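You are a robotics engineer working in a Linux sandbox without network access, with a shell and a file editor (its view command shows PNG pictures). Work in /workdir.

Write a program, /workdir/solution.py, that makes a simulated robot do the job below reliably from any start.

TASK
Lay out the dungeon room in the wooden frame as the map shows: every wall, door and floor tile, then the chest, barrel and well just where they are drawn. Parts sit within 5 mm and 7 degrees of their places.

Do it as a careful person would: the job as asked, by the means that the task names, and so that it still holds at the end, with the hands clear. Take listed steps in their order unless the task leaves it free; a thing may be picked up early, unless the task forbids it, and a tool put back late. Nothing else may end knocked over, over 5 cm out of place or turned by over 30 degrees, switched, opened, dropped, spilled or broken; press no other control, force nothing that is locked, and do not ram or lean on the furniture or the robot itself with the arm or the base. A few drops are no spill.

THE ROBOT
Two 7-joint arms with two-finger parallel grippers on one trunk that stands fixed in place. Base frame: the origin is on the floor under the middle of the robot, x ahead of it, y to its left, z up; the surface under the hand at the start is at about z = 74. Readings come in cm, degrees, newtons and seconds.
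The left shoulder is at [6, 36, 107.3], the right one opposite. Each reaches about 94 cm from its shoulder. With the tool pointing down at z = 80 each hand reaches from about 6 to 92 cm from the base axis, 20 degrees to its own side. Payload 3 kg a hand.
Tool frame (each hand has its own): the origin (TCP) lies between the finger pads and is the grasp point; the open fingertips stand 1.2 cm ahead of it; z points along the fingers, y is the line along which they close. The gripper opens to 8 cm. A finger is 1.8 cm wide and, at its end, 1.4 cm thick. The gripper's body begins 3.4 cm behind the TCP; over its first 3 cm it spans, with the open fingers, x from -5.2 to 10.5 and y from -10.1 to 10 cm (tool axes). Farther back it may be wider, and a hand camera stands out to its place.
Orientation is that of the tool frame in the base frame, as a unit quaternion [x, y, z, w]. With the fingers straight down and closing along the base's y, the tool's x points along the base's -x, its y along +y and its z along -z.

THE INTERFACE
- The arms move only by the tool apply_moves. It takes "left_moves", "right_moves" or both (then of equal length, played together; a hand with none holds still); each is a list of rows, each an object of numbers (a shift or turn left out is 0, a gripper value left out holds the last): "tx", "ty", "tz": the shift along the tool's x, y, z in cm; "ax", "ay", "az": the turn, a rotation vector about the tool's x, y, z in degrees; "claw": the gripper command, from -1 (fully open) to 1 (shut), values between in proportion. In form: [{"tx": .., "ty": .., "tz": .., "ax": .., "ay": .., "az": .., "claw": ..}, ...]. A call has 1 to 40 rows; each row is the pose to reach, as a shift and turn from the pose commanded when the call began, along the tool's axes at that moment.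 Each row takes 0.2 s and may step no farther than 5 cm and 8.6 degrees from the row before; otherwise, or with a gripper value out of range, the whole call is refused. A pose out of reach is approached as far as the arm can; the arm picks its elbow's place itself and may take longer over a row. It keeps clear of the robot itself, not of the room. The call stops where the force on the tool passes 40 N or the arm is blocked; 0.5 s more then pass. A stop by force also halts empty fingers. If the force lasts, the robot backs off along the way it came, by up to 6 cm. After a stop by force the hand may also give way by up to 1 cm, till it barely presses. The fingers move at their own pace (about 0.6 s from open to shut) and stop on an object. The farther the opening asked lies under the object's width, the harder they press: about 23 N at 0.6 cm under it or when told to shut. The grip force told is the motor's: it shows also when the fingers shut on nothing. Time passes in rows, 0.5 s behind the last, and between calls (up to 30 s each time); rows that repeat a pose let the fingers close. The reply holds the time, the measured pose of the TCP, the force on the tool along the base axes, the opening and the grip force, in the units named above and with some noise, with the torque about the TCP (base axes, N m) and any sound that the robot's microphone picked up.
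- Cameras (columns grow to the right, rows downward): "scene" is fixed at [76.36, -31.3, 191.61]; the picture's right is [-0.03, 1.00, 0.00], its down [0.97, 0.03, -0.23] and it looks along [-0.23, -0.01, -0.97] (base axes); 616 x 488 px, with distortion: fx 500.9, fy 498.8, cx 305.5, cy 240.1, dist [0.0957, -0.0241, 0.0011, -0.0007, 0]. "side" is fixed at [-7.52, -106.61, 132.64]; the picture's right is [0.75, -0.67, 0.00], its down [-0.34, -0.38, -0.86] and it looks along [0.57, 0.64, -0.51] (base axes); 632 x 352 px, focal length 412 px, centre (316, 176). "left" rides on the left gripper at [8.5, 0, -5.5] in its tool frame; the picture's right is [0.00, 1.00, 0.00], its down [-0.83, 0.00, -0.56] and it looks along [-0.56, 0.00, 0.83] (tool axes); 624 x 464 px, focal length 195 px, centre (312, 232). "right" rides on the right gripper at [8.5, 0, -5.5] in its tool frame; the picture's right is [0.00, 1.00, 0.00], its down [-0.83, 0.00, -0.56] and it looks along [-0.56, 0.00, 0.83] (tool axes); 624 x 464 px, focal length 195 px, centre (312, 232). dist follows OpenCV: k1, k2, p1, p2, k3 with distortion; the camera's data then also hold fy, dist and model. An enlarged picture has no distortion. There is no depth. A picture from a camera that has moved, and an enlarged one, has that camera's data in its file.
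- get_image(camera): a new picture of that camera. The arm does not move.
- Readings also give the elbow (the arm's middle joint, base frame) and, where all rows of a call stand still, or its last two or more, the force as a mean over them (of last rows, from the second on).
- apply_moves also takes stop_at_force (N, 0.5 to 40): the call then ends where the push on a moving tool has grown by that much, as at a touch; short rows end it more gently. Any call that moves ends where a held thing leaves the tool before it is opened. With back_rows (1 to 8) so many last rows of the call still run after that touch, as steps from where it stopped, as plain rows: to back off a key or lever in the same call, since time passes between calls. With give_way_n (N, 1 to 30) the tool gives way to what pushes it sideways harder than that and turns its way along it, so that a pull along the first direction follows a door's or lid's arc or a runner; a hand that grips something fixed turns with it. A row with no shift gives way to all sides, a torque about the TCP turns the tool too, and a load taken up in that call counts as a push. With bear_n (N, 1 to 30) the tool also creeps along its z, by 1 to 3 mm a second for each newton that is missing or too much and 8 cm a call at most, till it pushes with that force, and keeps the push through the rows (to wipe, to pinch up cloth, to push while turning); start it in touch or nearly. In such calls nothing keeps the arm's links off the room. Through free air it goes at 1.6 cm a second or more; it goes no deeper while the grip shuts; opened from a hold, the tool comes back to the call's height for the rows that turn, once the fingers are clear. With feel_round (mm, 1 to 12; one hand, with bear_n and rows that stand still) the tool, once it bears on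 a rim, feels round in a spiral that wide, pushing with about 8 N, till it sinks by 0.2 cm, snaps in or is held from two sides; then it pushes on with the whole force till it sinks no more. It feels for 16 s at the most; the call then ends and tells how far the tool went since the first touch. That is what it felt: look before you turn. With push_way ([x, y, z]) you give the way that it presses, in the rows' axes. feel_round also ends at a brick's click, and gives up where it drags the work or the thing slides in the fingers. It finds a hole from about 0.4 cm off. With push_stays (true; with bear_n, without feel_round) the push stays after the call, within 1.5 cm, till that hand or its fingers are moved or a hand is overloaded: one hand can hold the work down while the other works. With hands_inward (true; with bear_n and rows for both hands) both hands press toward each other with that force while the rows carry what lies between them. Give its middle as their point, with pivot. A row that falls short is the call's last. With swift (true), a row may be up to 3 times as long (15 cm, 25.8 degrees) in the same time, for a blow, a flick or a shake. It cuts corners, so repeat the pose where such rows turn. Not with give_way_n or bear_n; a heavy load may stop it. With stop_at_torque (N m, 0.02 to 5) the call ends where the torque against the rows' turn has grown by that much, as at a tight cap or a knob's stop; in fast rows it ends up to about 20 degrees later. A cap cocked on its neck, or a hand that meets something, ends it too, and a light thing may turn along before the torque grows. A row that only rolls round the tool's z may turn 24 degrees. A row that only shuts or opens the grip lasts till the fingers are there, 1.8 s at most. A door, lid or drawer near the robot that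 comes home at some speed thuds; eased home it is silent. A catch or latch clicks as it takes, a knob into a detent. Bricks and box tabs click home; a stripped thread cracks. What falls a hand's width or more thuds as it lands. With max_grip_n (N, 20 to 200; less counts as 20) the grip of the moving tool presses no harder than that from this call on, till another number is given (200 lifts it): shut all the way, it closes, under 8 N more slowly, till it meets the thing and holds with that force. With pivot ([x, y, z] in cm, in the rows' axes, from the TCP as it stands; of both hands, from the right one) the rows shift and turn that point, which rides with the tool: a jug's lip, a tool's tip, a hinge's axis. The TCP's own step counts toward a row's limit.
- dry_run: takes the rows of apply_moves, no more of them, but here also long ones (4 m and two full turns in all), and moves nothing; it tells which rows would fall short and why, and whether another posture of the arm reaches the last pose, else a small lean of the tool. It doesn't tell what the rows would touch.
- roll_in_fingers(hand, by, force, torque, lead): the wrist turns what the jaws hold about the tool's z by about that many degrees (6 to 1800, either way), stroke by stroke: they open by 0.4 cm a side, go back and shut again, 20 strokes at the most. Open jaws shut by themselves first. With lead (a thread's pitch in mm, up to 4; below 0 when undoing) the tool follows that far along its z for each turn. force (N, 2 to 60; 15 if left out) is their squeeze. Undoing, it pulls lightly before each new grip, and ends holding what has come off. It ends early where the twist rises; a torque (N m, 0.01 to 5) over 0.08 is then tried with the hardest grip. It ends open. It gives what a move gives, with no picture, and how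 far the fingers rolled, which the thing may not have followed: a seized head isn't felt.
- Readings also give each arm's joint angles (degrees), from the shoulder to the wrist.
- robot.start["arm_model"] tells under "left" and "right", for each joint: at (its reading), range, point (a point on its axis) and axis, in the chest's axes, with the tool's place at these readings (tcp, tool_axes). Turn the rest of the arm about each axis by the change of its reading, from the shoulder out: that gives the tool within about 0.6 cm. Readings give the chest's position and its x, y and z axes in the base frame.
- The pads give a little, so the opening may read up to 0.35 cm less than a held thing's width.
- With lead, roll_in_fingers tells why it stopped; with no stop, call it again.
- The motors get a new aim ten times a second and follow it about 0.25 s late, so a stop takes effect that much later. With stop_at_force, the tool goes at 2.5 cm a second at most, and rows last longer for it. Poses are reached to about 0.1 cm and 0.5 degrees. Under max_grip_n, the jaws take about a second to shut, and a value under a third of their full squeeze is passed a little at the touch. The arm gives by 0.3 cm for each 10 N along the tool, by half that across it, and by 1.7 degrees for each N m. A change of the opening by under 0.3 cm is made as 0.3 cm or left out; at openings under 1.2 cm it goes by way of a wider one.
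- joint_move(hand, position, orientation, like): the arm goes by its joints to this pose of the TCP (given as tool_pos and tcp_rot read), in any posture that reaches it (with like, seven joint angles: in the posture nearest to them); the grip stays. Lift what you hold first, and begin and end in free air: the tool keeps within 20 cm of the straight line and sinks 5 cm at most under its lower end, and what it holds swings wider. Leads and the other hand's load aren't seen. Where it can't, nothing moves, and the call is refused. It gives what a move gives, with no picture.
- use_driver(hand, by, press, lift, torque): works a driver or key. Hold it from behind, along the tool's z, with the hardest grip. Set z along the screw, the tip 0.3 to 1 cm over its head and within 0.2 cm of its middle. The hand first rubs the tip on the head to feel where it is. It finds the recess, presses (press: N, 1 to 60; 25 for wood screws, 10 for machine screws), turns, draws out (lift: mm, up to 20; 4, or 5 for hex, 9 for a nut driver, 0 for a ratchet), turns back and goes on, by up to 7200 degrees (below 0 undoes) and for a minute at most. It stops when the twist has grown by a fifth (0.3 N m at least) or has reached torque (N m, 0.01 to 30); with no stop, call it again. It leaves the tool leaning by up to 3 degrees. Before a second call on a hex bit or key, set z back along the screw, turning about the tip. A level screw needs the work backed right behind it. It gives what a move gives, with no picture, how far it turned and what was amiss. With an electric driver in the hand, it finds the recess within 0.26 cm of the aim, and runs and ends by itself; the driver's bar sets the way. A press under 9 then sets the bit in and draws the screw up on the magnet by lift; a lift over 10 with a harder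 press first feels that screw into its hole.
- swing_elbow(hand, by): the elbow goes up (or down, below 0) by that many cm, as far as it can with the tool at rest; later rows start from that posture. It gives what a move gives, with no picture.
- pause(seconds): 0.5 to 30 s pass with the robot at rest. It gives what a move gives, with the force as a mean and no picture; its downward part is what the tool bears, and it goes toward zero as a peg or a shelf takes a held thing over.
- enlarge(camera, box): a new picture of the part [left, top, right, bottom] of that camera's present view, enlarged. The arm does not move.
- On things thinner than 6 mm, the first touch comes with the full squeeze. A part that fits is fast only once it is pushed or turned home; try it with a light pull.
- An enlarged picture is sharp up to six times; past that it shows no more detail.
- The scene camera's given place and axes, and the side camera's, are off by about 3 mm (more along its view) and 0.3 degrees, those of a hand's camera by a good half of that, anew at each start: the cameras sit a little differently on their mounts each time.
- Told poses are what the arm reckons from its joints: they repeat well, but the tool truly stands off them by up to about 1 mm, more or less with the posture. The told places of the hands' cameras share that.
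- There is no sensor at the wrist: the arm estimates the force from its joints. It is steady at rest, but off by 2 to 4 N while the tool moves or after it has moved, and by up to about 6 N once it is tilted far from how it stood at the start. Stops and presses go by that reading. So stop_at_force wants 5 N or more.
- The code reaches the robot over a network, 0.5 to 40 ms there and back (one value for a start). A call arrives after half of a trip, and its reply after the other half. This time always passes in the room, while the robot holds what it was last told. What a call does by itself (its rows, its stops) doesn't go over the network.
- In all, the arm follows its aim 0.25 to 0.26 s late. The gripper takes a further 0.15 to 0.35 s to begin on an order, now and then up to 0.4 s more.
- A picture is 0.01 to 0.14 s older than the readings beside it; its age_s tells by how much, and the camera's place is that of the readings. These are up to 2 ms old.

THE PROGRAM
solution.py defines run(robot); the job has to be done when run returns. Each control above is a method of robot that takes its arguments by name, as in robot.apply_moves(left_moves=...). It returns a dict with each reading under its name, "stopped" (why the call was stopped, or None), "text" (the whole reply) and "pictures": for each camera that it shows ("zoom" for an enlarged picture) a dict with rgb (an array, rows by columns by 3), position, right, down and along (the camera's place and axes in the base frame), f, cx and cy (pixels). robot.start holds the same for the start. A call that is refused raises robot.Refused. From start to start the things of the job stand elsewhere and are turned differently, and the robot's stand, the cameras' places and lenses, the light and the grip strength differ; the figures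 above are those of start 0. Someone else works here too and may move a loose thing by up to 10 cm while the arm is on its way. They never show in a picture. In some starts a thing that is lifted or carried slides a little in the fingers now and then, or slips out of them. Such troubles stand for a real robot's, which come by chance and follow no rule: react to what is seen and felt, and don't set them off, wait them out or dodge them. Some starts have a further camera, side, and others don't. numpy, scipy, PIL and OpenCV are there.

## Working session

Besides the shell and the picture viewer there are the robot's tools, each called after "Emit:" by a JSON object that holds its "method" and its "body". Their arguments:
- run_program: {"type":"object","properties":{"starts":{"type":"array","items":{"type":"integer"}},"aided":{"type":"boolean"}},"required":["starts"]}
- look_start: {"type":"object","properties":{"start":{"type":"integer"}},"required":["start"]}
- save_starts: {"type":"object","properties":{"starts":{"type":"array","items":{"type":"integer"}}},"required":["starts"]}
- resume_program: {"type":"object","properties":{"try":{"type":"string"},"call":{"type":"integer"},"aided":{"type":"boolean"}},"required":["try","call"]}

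Start 0 reads:
clock: 0.0
left_tool_pos: [60.99, 22.4, 103.69]
left_tcp_rot: [0.0, 1.0, 0.0, 0.0]
left_ft_force: [0.0, 0.0, 0.0]
left_wrist_torque: [0.0, 0.0, 0.0]
left_opening: 7.99
left_finger_force: 0.0
left_joint angles: [8.7, 5.1, 5.3, 117.4, -0.6, 57.5, 14.3]
left_elbow: [16.72, 33.6, 138.0]
right_tool_pos: [47.9, -33.09, 98.99]
right_tcp_rot: [0.0, 1.0, 0.0, 0.0]
right_ft_force: [0.0, 0.0, 0.0]
right_wrist_torque: [0.0, 0.0, 0.0]
right_opening: 7.99
right_finger_force: 0.0
right_joint angles: [-0.8, -15.4, 4.8, 148.6, 1.7, 46.8, 2.7]
right_elbow: [5.5, -35.3, 139.91]
chest position: [0.01, -0.0, 107.3]
chest axes: [[1.0, -0.0002, 0.0], [0.0002, 1.0, 0.0], [0.0, 0.0, 1.0]]
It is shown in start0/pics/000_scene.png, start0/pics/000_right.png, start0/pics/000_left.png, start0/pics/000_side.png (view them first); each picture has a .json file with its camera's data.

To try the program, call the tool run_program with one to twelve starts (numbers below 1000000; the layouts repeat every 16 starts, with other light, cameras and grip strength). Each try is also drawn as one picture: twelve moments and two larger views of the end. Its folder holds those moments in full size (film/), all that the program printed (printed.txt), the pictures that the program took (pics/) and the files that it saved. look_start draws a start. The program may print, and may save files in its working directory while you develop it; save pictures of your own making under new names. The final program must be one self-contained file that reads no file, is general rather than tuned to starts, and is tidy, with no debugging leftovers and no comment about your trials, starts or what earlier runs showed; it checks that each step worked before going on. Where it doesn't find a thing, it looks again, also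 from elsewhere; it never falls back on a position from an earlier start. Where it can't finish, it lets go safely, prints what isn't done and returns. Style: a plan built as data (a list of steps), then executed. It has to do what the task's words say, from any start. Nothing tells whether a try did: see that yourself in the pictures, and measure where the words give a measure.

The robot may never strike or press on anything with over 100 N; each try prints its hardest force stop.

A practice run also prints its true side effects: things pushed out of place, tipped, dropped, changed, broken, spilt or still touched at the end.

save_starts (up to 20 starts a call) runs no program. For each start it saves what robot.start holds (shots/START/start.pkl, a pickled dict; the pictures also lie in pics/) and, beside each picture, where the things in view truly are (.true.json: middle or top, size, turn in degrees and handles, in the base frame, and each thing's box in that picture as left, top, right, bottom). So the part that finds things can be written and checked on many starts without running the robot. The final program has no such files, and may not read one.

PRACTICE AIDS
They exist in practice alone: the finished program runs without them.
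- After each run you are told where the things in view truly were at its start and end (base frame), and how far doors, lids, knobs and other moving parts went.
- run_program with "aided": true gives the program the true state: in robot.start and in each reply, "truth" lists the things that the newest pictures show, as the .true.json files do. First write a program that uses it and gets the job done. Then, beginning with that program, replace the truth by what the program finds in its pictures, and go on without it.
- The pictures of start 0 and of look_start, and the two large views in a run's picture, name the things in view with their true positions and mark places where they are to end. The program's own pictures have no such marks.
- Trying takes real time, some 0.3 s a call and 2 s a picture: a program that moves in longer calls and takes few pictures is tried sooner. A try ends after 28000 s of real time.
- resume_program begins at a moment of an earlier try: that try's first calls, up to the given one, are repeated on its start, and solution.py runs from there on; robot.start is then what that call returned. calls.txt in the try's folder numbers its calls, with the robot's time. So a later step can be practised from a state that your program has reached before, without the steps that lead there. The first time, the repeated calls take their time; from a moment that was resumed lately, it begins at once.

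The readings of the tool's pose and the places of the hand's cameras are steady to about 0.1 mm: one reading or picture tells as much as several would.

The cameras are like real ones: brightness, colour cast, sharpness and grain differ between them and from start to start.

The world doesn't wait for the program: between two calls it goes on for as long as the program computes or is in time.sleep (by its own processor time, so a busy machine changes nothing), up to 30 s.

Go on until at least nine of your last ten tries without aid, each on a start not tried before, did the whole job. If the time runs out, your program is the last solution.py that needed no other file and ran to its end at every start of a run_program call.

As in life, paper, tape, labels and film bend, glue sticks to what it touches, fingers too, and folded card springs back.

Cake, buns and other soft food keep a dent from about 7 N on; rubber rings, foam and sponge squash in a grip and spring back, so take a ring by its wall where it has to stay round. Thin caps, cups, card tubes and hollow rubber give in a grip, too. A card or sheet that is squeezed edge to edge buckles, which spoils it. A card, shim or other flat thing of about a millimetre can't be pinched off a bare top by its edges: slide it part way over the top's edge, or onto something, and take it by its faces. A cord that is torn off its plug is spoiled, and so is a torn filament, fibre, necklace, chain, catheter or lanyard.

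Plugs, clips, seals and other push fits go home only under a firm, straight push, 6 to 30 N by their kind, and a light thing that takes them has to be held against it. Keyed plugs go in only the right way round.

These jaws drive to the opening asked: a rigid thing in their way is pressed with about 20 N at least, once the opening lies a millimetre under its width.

```bash
cd /workdir; ls -laR . | head -50; cat start0/pics/*.json; nproc; free -g; python3 -V; pip list 2>/dev/null
```

```text
.:
total 16
drwxr-xr-x  4 agent agent 4096 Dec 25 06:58 .
drwxr-xr-x 22 root  root  4096 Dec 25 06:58 ..
drwxr-xr-x  2 agent agent 4096 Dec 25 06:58 pics
drwxr-xr-x  3 agent agent 4096 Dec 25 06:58 start0

./pics:
total 8
drwxr-xr-x 2 agent agent 4096 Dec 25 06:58 .
drwxr-xr-x 4 agent agent 4096 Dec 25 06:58 ..

./start0:
total 12
drwxr-xr-x 3 agent agent 4096 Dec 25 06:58 .
drwxr-xr-x 4 agent agent 4096 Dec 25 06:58 ..
drwxr-xr-x 2 agent agent 4096 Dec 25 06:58 pics

./start0/pics:
total 1724
drwxr-xr-x 2 agent agent   4096 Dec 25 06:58 .
drwxr-xr-x 3 agent agent   4096 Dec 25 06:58 ..
-rw-r--r-- 1 agent agent    192 Jan  1  1970 000_left.json
-rw-r--r-- 1 agent agent 384673 Jan  1  1970 000_left.png
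-rw-r--r-- 1 agent agent    195 Jan  1  1970 000_right.json
-rw-r--r-- 1 agent agent 467778 Jan  1  1970 000_right.png
-rw-r--r-- 1 agent agent    275 Jan  1  1970 000_scene.json
-rw-r--r-- 1 agent agent 467894 Jan  1  1970 000_scene.png
-rw-r--r-- 1 agent agent    197 Jan  1  1970 000_side.json
-rw-r--r-- 1 agent agent 412214 Jan  1  1970 000_side.png
{"position": [52.55, 22.43, 109.2], "right": [0.0001, 1.0, 0.0002], "down": [0.8269, -0.0002, 0.5623], "along": [0.5623, 0.0001, -0.8269], "f": 195.1, "cx": 312.0, "cy": 232.0, "age_s": 0.092}{"position": [39.38, -33.05, 104.55], "right": [-0.0004, 1.0, -0.0004], "down": [0.8273, 0.0006, 0.5618], "along": [0.5618, -0.0002, -0.8273], "f": 195.1, "cx": 312.0, "cy": 232.0, "age_s": 0.11}{"position": [76.36, -31.3, 191.61], "right": [-0.0282, 0.9996, 0.0], "down": [0.9717, 0.0274, -0.2346], "along": [-0.2345, -0.0066, -0.9721], "f": 500.9, "cx": 305.5, "cy": 240.1, "fy": 498.8, "dist": [0.0957, -0.0241, 0.0011, -0.0007, 0], "model": "radial", "age_s": 0.103}{"position": [-7.52, -106.61, 132.64], "right": [0.7457, -0.6662, 0.0], "down": [-0.3374, -0.3777, -0.8622], "along": [0.5745, 0.643, -0.5065], "f": 411.5, "cx": 316.0, "cy": 176.0, "age_s": 0.101}2
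               total        used        free      shared  buff/cache   available
Mem:               3           0           3           0           0           3
Swap:              0           0           0
Python 3.13.15
```

View /workdir/start0/pics/000_scene.png

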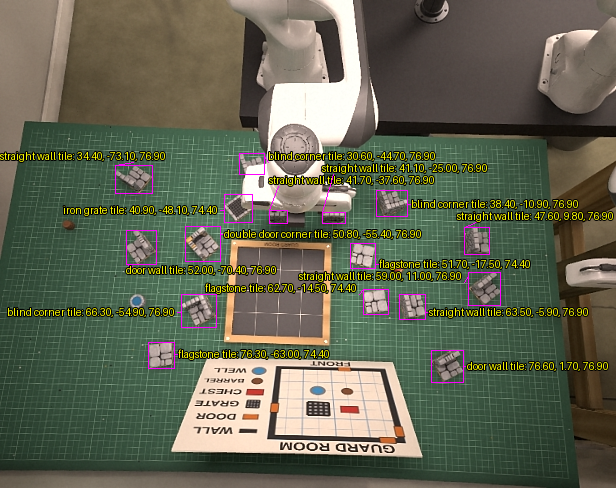

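View /workdir/start0/pics/000_right.png

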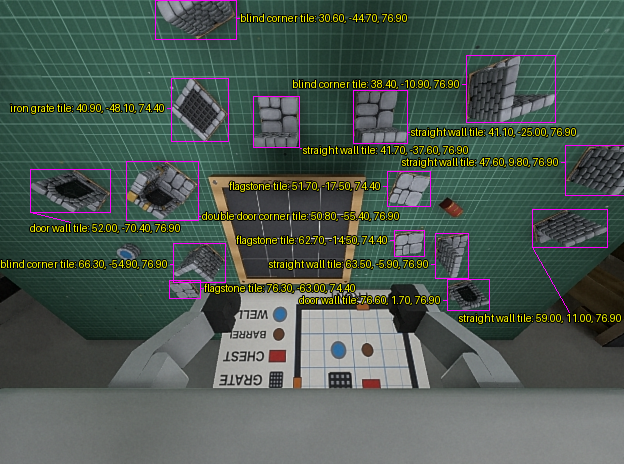

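View /workdir/start0/pics/000_left.png

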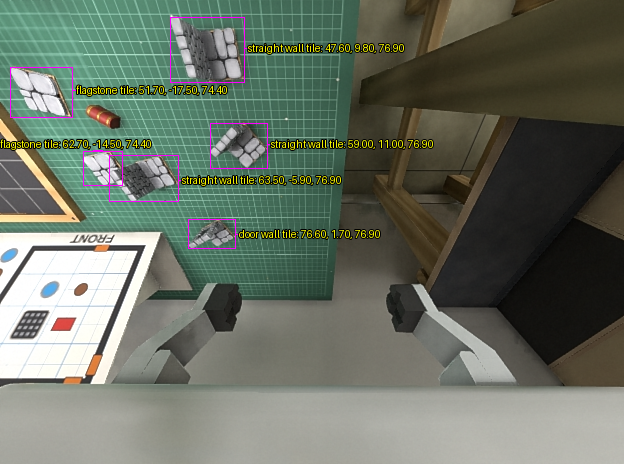

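View /workdir/start0/pics/000_side.png

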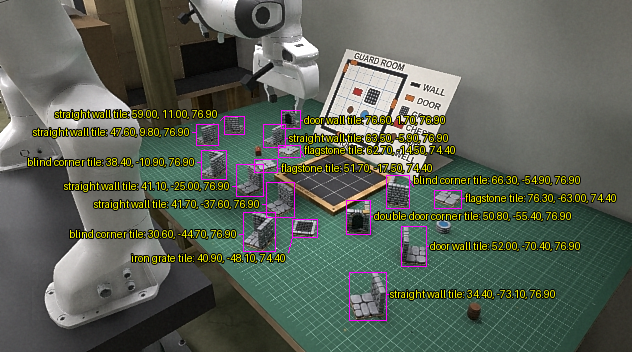

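Emit:
{"method": "save_starts", "body": {"starts": [0,1,2,3,4,5,6,7,8,9,10,11,12,13,14,15]}}

```text
shots/0: start.pkl, pics/000_scene.true.json, pics/000_right.true.json, pics/000_left.true.json, pics/000_side.true.json
shots/1: start.pkl, pics/000_scene.true.json, pics/000_right.true.json, pics/000_left.true.json, pics/000_side.true.json
shots/2: start.pkl, pics/000_scene.true.json, pics/000_right.true.json, pics/000_left.true.json, pics/000_side.true.json
shots/3: start.pkl, pics/000_scene.true.json, pics/000_right.true.json, pics/000_left.true.json, pics/000_side.true.json
shots/4: start.pkl, pics/000_scene.true.json, pics/000_right.true.json, pics/000_left.true.json, pics/000_side.true.json
shots/5: start.pkl, pics/000_scene.true.json, pics/000_right.true.json, pics/000_left.true.json, pics/000_side.true.json
shots/6: start.pkl, pics/000_scene.true.json, pics/000_right.true.json, pics/000_left.true.json, pics/000_side.true.json
shots/7: start.pkl, pics/000_scene.true.json, pics/000_right.true.json, pics/000_left.true.json, pics/000_side.true.json
shots/8: start.pkl, pics/000_scene.true.json, pics/000_right.true.json, pics/000_left.true.json, pics/000_side.true.json
shots/9: start.pkl, pics/000_scene.true.json, pics/000_right.true.json, pics/000_left.true.json, pics/000_side.true.json
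shots/10: start.pkl, pics/000_scene.true.json, pics/000_right.true.json, pics/000_left.true.json, pics/000_side.true.json
shots/11: start.pkl, pics/000_scene.true.json, pics/000_right.true.json, pics/000_left.true.json, pics/000_side.true.json
shots/12: start.pkl, pics/000_scene.true.json, pics/000_right.true.json, pics/000_left.true.json, pics/000_side.true.json
shots/13: start.pkl, pics/000_scene.true.json, pics/000_right.true.json, pics/000_left.true.json, pics/000_side.true.json
shots/14: start.pkl, pics/000_scene.true.json, pics/000_right.true.json, pics/000_left.true.json, pics/000_side.true.json
shots/15: start.pkl, pics/000_scene.true.json, pics/000_right.true.json, pics/000_left.true.json, pics/000_side.true.json
```

```bash
cd /workdir; ls shots/0 shots/0/pics; cat shots/0/pics/000_scene.true.json; echo; python3 -c "
import pickle
d=pickle.load(open('shots/0/start.pkl','rb'))
for k,v in d.items():
    if k=='pictures':
        for c,p in v.items(): print(c,{a:(b.shape if a=='rgb' else b) for a,b in p.items()})
    else: print(k,':',v)
"; python3 -c "
import numpy, scipy, cv2, PIL; print(numpy.__version__, scipy.__version__, cv2.__version__, PIL.__version__)
import pkgutil; print([m.name for m in pkgutil.iter_modules() if 'site-packages' in str(m.module_finder)])"; which gcc g++ cc
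```

```text
shots/0:
pics
start.pkl

shots/0/pics:
000_left.json
000_left.png
000_left.true.json
000_right.json
000_right.png
000_right.true.json
000_scene.json
000_scene.png
000_scene.true.json
000_side.json
000_side.png
000_side.true.json
{"time_s": 0.0, "things": [{"name": "flagstone tile", "centre": [62.7, -14.5, 74.4], "size": [5.1, 5.1, 0.9], "yaw": 11.0, "tilt": 0, "foot_top_z": [74.0, 74.9], "box": [363, 289, 388, 314]}, {"name": "iron grate tile", "centre": [40.9, -48.1, 74.4], "size": [5.1, 5.1, 0.9], "yaw": 131.0, "tilt": 0, "foot_top_z": [74.0, 74.9], "box": [224, 194, 252, 222]}, {"name": "flagstone tile", "centre": [51.7, -17.5, 74.4], "size": [5.1, 5.1, 0.9], "yaw": -11.0, "tilt": 0, "foot_top_z": [74.0, 74.9], "box": [350, 243, 375, 268]}, {"name": "flagstone tile", "centre": [76.3, -63.0, 74.4], "size": [5.1, 5.1, 0.9], "yaw": 100.0, "tilt": 0, "foot_top_z": [74.0, 74.9], "box": [148, 342, 174, 368]}, {"name": "straight wall tile", "centre": [63.5, -5.9, 76.9], "size": [5.1, 5.1, 5.9], "yaw": -167.0, "tilt": 0, "foot_top_z": [74.0, 79.9], "box": [399, 294, 425, 319]}, {"name": "double door corner tile", "centre": [50.8, -55.4, 76.9], "size": [5.1, 5.1, 5.9], "yaw": 133.0, "tilt": 0, "foot_top_z": [74.0, 79.9], "box": [185, 226, 220, 261]}, {"name": "blind corner tile", "centre": [38.4, -10.9, 76.9], "size": [5.1, 5.1, 5.9], "yaw": -160.0, "tilt": 0, "foot_top_z": [74.0, 79.9], "box": [376, 190, 407, 216]}, {"name": "straight wall tile", "centre": [41.7, -37.6, 76.9], "size": [5.1, 5.1, 5.9], "yaw": -90.0, "tilt": 0, "foot_top_z": [74.0, 79.9], "box": [269, 210, 287, 223]}, {"name": "straight wall tile", "centre": [47.6, 9.8, 76.9], "size": [5.1, 5.1, 5.9], "yaw": -176.0, "tilt": 0, "foot_top_z": [74.0, 79.9], "box": [464, 227, 489, 254]}, {"name": "door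 wall tile", "centre": [52.0, -70.4, 76.9], "size": [5.1, 5.1, 5.9], "yaw": 39.0, "tilt": 0, "foot_top_z": [74.0, 79.9], "box": [126, 230, 156, 264]}, {"name": "straight wall tile", "centre": [41.1, -25.0, 76.9], "size": [5.1, 5.1, 5.9], "yaw": -88.0, "tilt": 0, "foot_top_z": [74.0, 79.9], "box": [322, 212, 345, 223]}, {"name": "straight wall tile", "centre": [34.4, -73.1, 76.9], "size": [5.1, 5.1, 5.9], "yaw": -121.0, "tilt": 0, "foot_top_z": [74.0, 79.9], "box": [115, 165, 152, 193]}, {"name": "straight wall tile", "centre": [59.0, 11.0, 76.9], "size": [5.1, 5.1, 5.9], "yaw": 130.0, "tilt": 0, "foot_top_z": [74.0, 79.9], "box": [468, 272, 500, 305]}, {"name": "blind corner tile", "centre": [66.3, -54.9, 76.9], "size": [5.1, 5.1, 5.9], "yaw": 29.0, "tilt": 0, "foot_top_z": [74.0, 79.9], "box": [181, 294, 216, 327]}, {"name": "door wall tile", "centre": [76.6, 1.7, 76.9], "size": [5.1, 5.1, 5.9], "yaw": 119.0, "tilt": 0, "foot_top_z": [74.0, 79.9], "box": [431, 350, 463, 382]}, {"name": "blind corner tile", "centre": [30.6, -44.7, 76.9], "size": [5.1, 5.1, 5.9], "yaw": -159.0, "tilt": 0, "foot_top_z": [74.0, 79.9], "box": [239, 153, 264, 174]}]}
stopped : None
text : clock: 0.0
left_tool_pos: [60.99, 22.4, 103.69]
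left_tcp_rot: [0.0, 1.0, 0.0, 0.0]
left_ft_force: [0.0, 0.0, 0.0]
left_wrist_torque: [0.0, 0.0, 0.0]
left_opening: 7.99
left_finger_force: 0.0
left_joint angles: [8.7, 5.1, 5.3, 117.4, -0.6, 57.5, 14.3]
left_elbow: [16.72, 33.6, 138.0]
right_tool_pos: [47.9, -33.09, 98.99]
right_tcp_rot: [0.0, 1.0, 0.0, 0.0]
right_ft_force: [0.0, 0.0, 0.0]
right_wrist_torque: [0.0, 0.0, 0.0]
right_opening: 7.99
right_finger_force: 0.0
right_joint angles: [-0.8, -15.4, 4.8, 148.6, 1.7, 46.8, 2.7]
right_elbow: [5.5, -35.3, 139.91]
chest position: [0.01, -0.0, 107.3]
chest axes: [[1.0, -0.0002, 0.0], [0.0002, 1.0, 0.0], [0.0, 0.0, 1.0]]
clock : 0.0
left_tool_pos : [60.99, 22.4, 103.69]
left_tcp_rot : [0.0, 1.0, 0.0, 0.0]
left_ft_force : [0.0, 0.0, 0.0]
left_wrist_torque : [0.0, 0.0, 0.0]
left_opening : 7.99
left_finger_force : 0.0
left_joint angles : [8.7, 5.1, 5.3, 117.4, -0.6, 57.5, 14.3]
left_elbow : [16.72, 33.6, 138.0]
right_tool_pos : [47.9, -33.09, 98.99]
right_tcp_rot : [0.0, 1.0, 0.0, 0.0]
right_ft_force : [0.0, 0.0, 0.0]
right_wrist_torque : [0.0, 0.0, 0.0]
right_opening : 7.99
right_finger_force : 0.0
right_joint angles : [-0.8, -15.4, 4.8, 148.6, 1.7, 46.8, 2.7]
right_elbow : [5.5, -35.3, 139.91]
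chest position : [0.01, -0.0, 107.3]
chest axes : [[1.0, -0.0002, 0.0], [0.0002, 1.0, 0.0], [0.0, 0.0, 1.0]]
scene {'position': array([ 76.36, -31.3 , 191.61]), 'right': array([-0.0282,  0.9996,  0.    ]), 'down': array([ 0.9717,  0.0274, -0.2346]), 'along': array([-0.2345, -0.0066, -0.9721]), 'f': 500.9, 'cx': 305.5, 'cy': 240.1, 'fy': 498.8, 'dist': array([ 0.0957, -0.0241,  0.0011, -0.0007,  0.    ]), 'model': 'radial', 'age_s': 0.103, 'rgb': (488, 616, 3)}
right {'position': array([ 39.38, -33.05, 104.55]), 'right': array([-4.e-04,  1.e+00, -4.e-04]), 'down': array([8.273e-01, 6.000e-04, 5.618e-01]), 'along': array([ 5.618e-01, -2.000e-04, -8.273e-01]), 'f': 195.1, 'cx': 312.0, 'cy': 232.0, 'age_s': 0.11, 'rgb': (464, 624, 3)}
left {'position': array([ 52.55,  22.43, 109.2 ]), 'right': array([1.e-04, 1.e+00, 2.e-04]), 'down': array([ 8.269e-01, -2.000e-04,  5.623e-01]), 'along': array([ 5.623e-01,  1.000e-04, -8.269e-01]), 'f': 195.1, 'cx': 312.0, 'cy': 232.0, 'age_s': 0.092, 'rgb': (464, 624, 3)}
side {'position': array([  -7.52, -106.61,  132.64]), 'right': array([ 0.7457, -0.6662,  0.    ]), 'down': array([-0.3374, -0.3777, -0.8622]), 'along': array([ 0.5745,  0.643 , -0.5065]), 'f': 411.5, 'cx': 316.0, 'cy': 176.0, 'age_s': 0.101, 'rgb': (352, 632, 3)}
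arm_model : {'left': {'at': [8.67, 5.08, 5.33, 117.41, -0.56, 57.51, 14.27], 'range': [[-164.0, 164.0], [-99.0, 99.0], [-164.0, 164.0], [6.0, 174.0], [-164.0, 164.0], [-33.0, 179.0], [-209.0, 119.0]], 'point': [[6.0, 36.0, 0.0], [6.0, 36.0, 0.0], [8.77, 35.58, 31.48], [16.74, 33.59, 30.75], [52.45, 24.59, 17.09], [52.45, 24.59, 17.09], [60.98, 22.41, 6.39]], 'axis': [[0.0, 0.0, -1.0], [0.1507, 0.9886, 0.0], [-0.0876, 0.0134, -0.9961], [0.2415, 0.9704, -0.0082], [-0.8176, 0.208, 0.5369], [0.2466, 0.9691, 0.0], [-0.0003, 0.0001, 1.0]], 'slides': [False, False, False, False, False, False, False], 'tcp': [60.98, 22.41, -3.61], 'tool_axes': [[-1.0, 0.0001, -0.0003], [0.0001, 1.0, -0.0001], [0.0003, -0.0001, -1.0]]}, 'right': {'at': [-0.78, -15.42, 4.82, 148.57, 1.71, 46.82, 2.66], 'range': [[-164.0, 164.0], [-99.0, 99.0], [-164.0, 164.0], [6.0, 174.0], [-164.0, 164.0], [-33.0, 179.0], [-209.0, 119.0]], 'point': [[6.0, -36.0, 0.0], [6.0, -36.0, 0.0], [-2.4, -35.89, 30.46], [5.53, -35.3, 32.65], [39.13, -33.48, 12.38], [39.13, -33.48, 12.38], [47.91, -33.08, 1.68]], 'axis': [[0.0, 0.0, 1.0], [0.0137, 0.9999, 0.0], [-0.2659, 0.0036, 0.964], [-0.0674, 0.9975, -0.0223], [0.7283, 0.0339, -0.6844], [-0.0471, 0.9989, -0.0006], [-0.0002, -0.0006, -1.0]], 'slides': [False, False, False, False, False, False, False], 'tcp': [47.91, -33.08, -8.32], 'tool_axes': [[-1.0, -0.0006, 0.0002], [-0.0006, 1.0, -0.0006], [-0.0002, -0.0006, -1.0]]}}
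2.3.5 1.16.1 4.12.0 12.3.0
['OpenGL', 'PIL', 'absl', 'etils', 'fsspec', 'glfw', 'importlib_resources', 'mujoco', 'numpy', 'scipy', 'typing_extensions', 'zipp']which: no gcc in (/usr/local/sbin:/usr/local/bin:/usr/sbin:/usr/bin:/sbin:/bin)
which: no g++ in (/usr/local/sbin:/usr/local/bin:/usr/sbin:/usr/bin:/sbin:/bin)
which: no cc in (/usr/local/sbin:/usr/local/bin:/usr/sbin:/usr/bin:/sbin:/bin)
```

```bash
cd /workdir; mkdir -p dev; cat > dev/mont.py <<'E'
import pickle, numpy as np, cv2,sys
def load(s): return pickle.load(open(f'/workdir/shots/{s}/start.pkl','rb'))
for g in range(4):
    ims=[]
    for s in range(g*4,g*4+4):
        d=load(s); im=d['pictures']['scene']['rgb']
        print(s,im.shape,list(d['pictures']),d['left_tool_pos'],d['right_tool_pos'],d['pictures']['scene']['position'],d['pictures']['scene']['f'],d['chest position'], d['pictures']['right']['rgb'].shape,d['pictures']['right']['f'])
        c=np.zeros((620,800,3),np.uint8); 
        sc=min(800/im.shape[1],620/im.shape[0]); im=cv2.resize(im,None,fx=sc,fy=sc,interpolation=cv2.INTER_CUBIC)
        c[:im.shape[0],:im.shape[1]]=im[:620,:800]
        cv2.putText(c,str(s),(10,30),0,1,(255,255,0),2)
        ims.append(c)
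    m=np.vstack([np.hstack(ims[:2]),np.hstack(ims[2:])])
    cv2.imwrite(f'dev/m{g}.png',m[...,::-1])
E
python3 dev/mont.py
```

```text
0 (488, 616, 3) ['scene', 'right', 'left', 'side'] [60.99, 22.4, 103.69] [47.9, -33.09, 98.99] [ 76.36 -31.3  191.61] 500.9 [0.01, -0.0, 107.3] (464, 624, 3) 195.1
1 (488, 616, 3) ['scene', 'right', 'left', 'side'] [57.01, 10.1, 97.85] [43.2, -30.75, 100.63] [ 19.35 -23.44 226.64] 651.6 [-0.01, -0.02, 107.29] (464, 624, 3) 195.1
2 (488, 616, 3) ['scene', 'right', 'left', 'side'] [47.78, 8.24, 104.62] [60.65, -32.95, 101.82] [ 11.24 -33.18 222.03] 651.6 [0.01, 0.01, 107.3] (464, 624, 3) 195.1
3 (488, 616, 3) ['scene', 'right', 'left', 'side'] [63.41, 17.62, 98.29] [46.66, -31.11, 103.26] [ 14.17 -17.46 186.11] 571.1 [-0.0, -0.0, 107.29] (464, 624, 3) 195.1
4 (488, 616, 3) ['scene', 'right', 'left', 'side'] [58.8, -0.27, 101.28] [52.71, -39.44, 108.44] [ 17.47 -44.28 222.5 ] 651.6 [-0.02, 0.01, 107.31] (464, 624, 3) 195.1
5 (488, 616, 3) ['scene', 'right', 'left', 'side'] [48.51, 0.33, 107.35] [50.76, -46.32, 107.89] [ 53.43 -23.76 189.16] 397.1 [-0.01, -0.0, 107.3] (464, 624, 3) 195.1
6 (488, 616, 3) ['scene', 'right', 'left', 'side'] [48.19, 5.54, 103.91] [26.15, -72.85, 102.85] [ 33.43 -38.51 186.61] 392.0 [0.0, 0.01, 107.3] (464, 624, 3) 195.1
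7 (488, 616, 3) ['scene', 'right', 'left', 'side'] [48.5, 1.7, 104.55] [46.18, -32.99, 103.09] [ 84.37 -41.65 184.23] 532.8 [-0.0, 0.01, 107.29] (464, 624, 3) 195.1
8 (488, 616, 3) ['scene', 'right', 'left', 'side'] [60.61, 10.67, 99.21] [42.8, -43.81, 108.74] [ 83.89 -21.15 186.8 ] 514.8 [0.01, -0.01, 107.32] (464, 624, 3) 195.1
9 (488, 616, 3) ['scene', 'right', 'left', 'side'] [47.92, 7.69, 102.9] [53.94, -40.3, 105.77] [ 13.29 -52.56 222.98] 651.6 [-0.02, 0.02, 107.3] (464, 624, 3) 195.1
10 (488, 616, 3) ['scene', 'right', 'left', 'side'] [68.1, 15.74, 98.75] [50.77, -33.74, 98.98] [ 70.79 -22.72 225.22] 651.6 [0.01, -0.01, 107.3] (464, 624, 3) 195.1
11 (488, 616, 3) ['scene', 'right', 'left', 'side'] [47.97, 7.08, 103.32] [53.03, -39.25, 106.22] [ 24.83 -42.94 184.13] 605.8 [-0.0, 0.0, 107.31] (464, 624, 3) 195.1
12 (488, 616, 3) ['scene', 'right', 'left', 'side'] [66.9, 18.89, 108.74] [49.84, -27.96, 107.0] [ 15.15   4.97 217.  ] 651.6 [0.01, 0.01, 107.29] (464, 624, 3) 195.1
13 (488, 616, 3) ['scene', 'right', 'left', 'side'] [60.06, 10.75, 103.9] [54.51, -38.17, 101.28] [ 82.66 -51.37 221.48] 581.0 [0.01, 0.01, 107.3] (464, 624, 3) 195.1
14 (488, 616, 3) ['scene', 'right', 'left', 'side'] [64.06, 16.34, 103.6] [50.74, -29.56, 98.74] [  3.02 -43.87 221.39] 651.6 [-0.02, 0.0, 107.29] (464, 624, 3) 195.1
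15 (488, 616, 3) ['scene', 'right', 'left', 'side'] [67.23, 10.88, 103.01] [55.36, -37.59, 106.3] [ 64.27 -20.74 223.06] 588.3 [-0.01, 0.02, 107.31] (464, 624, 3) 195.1
```

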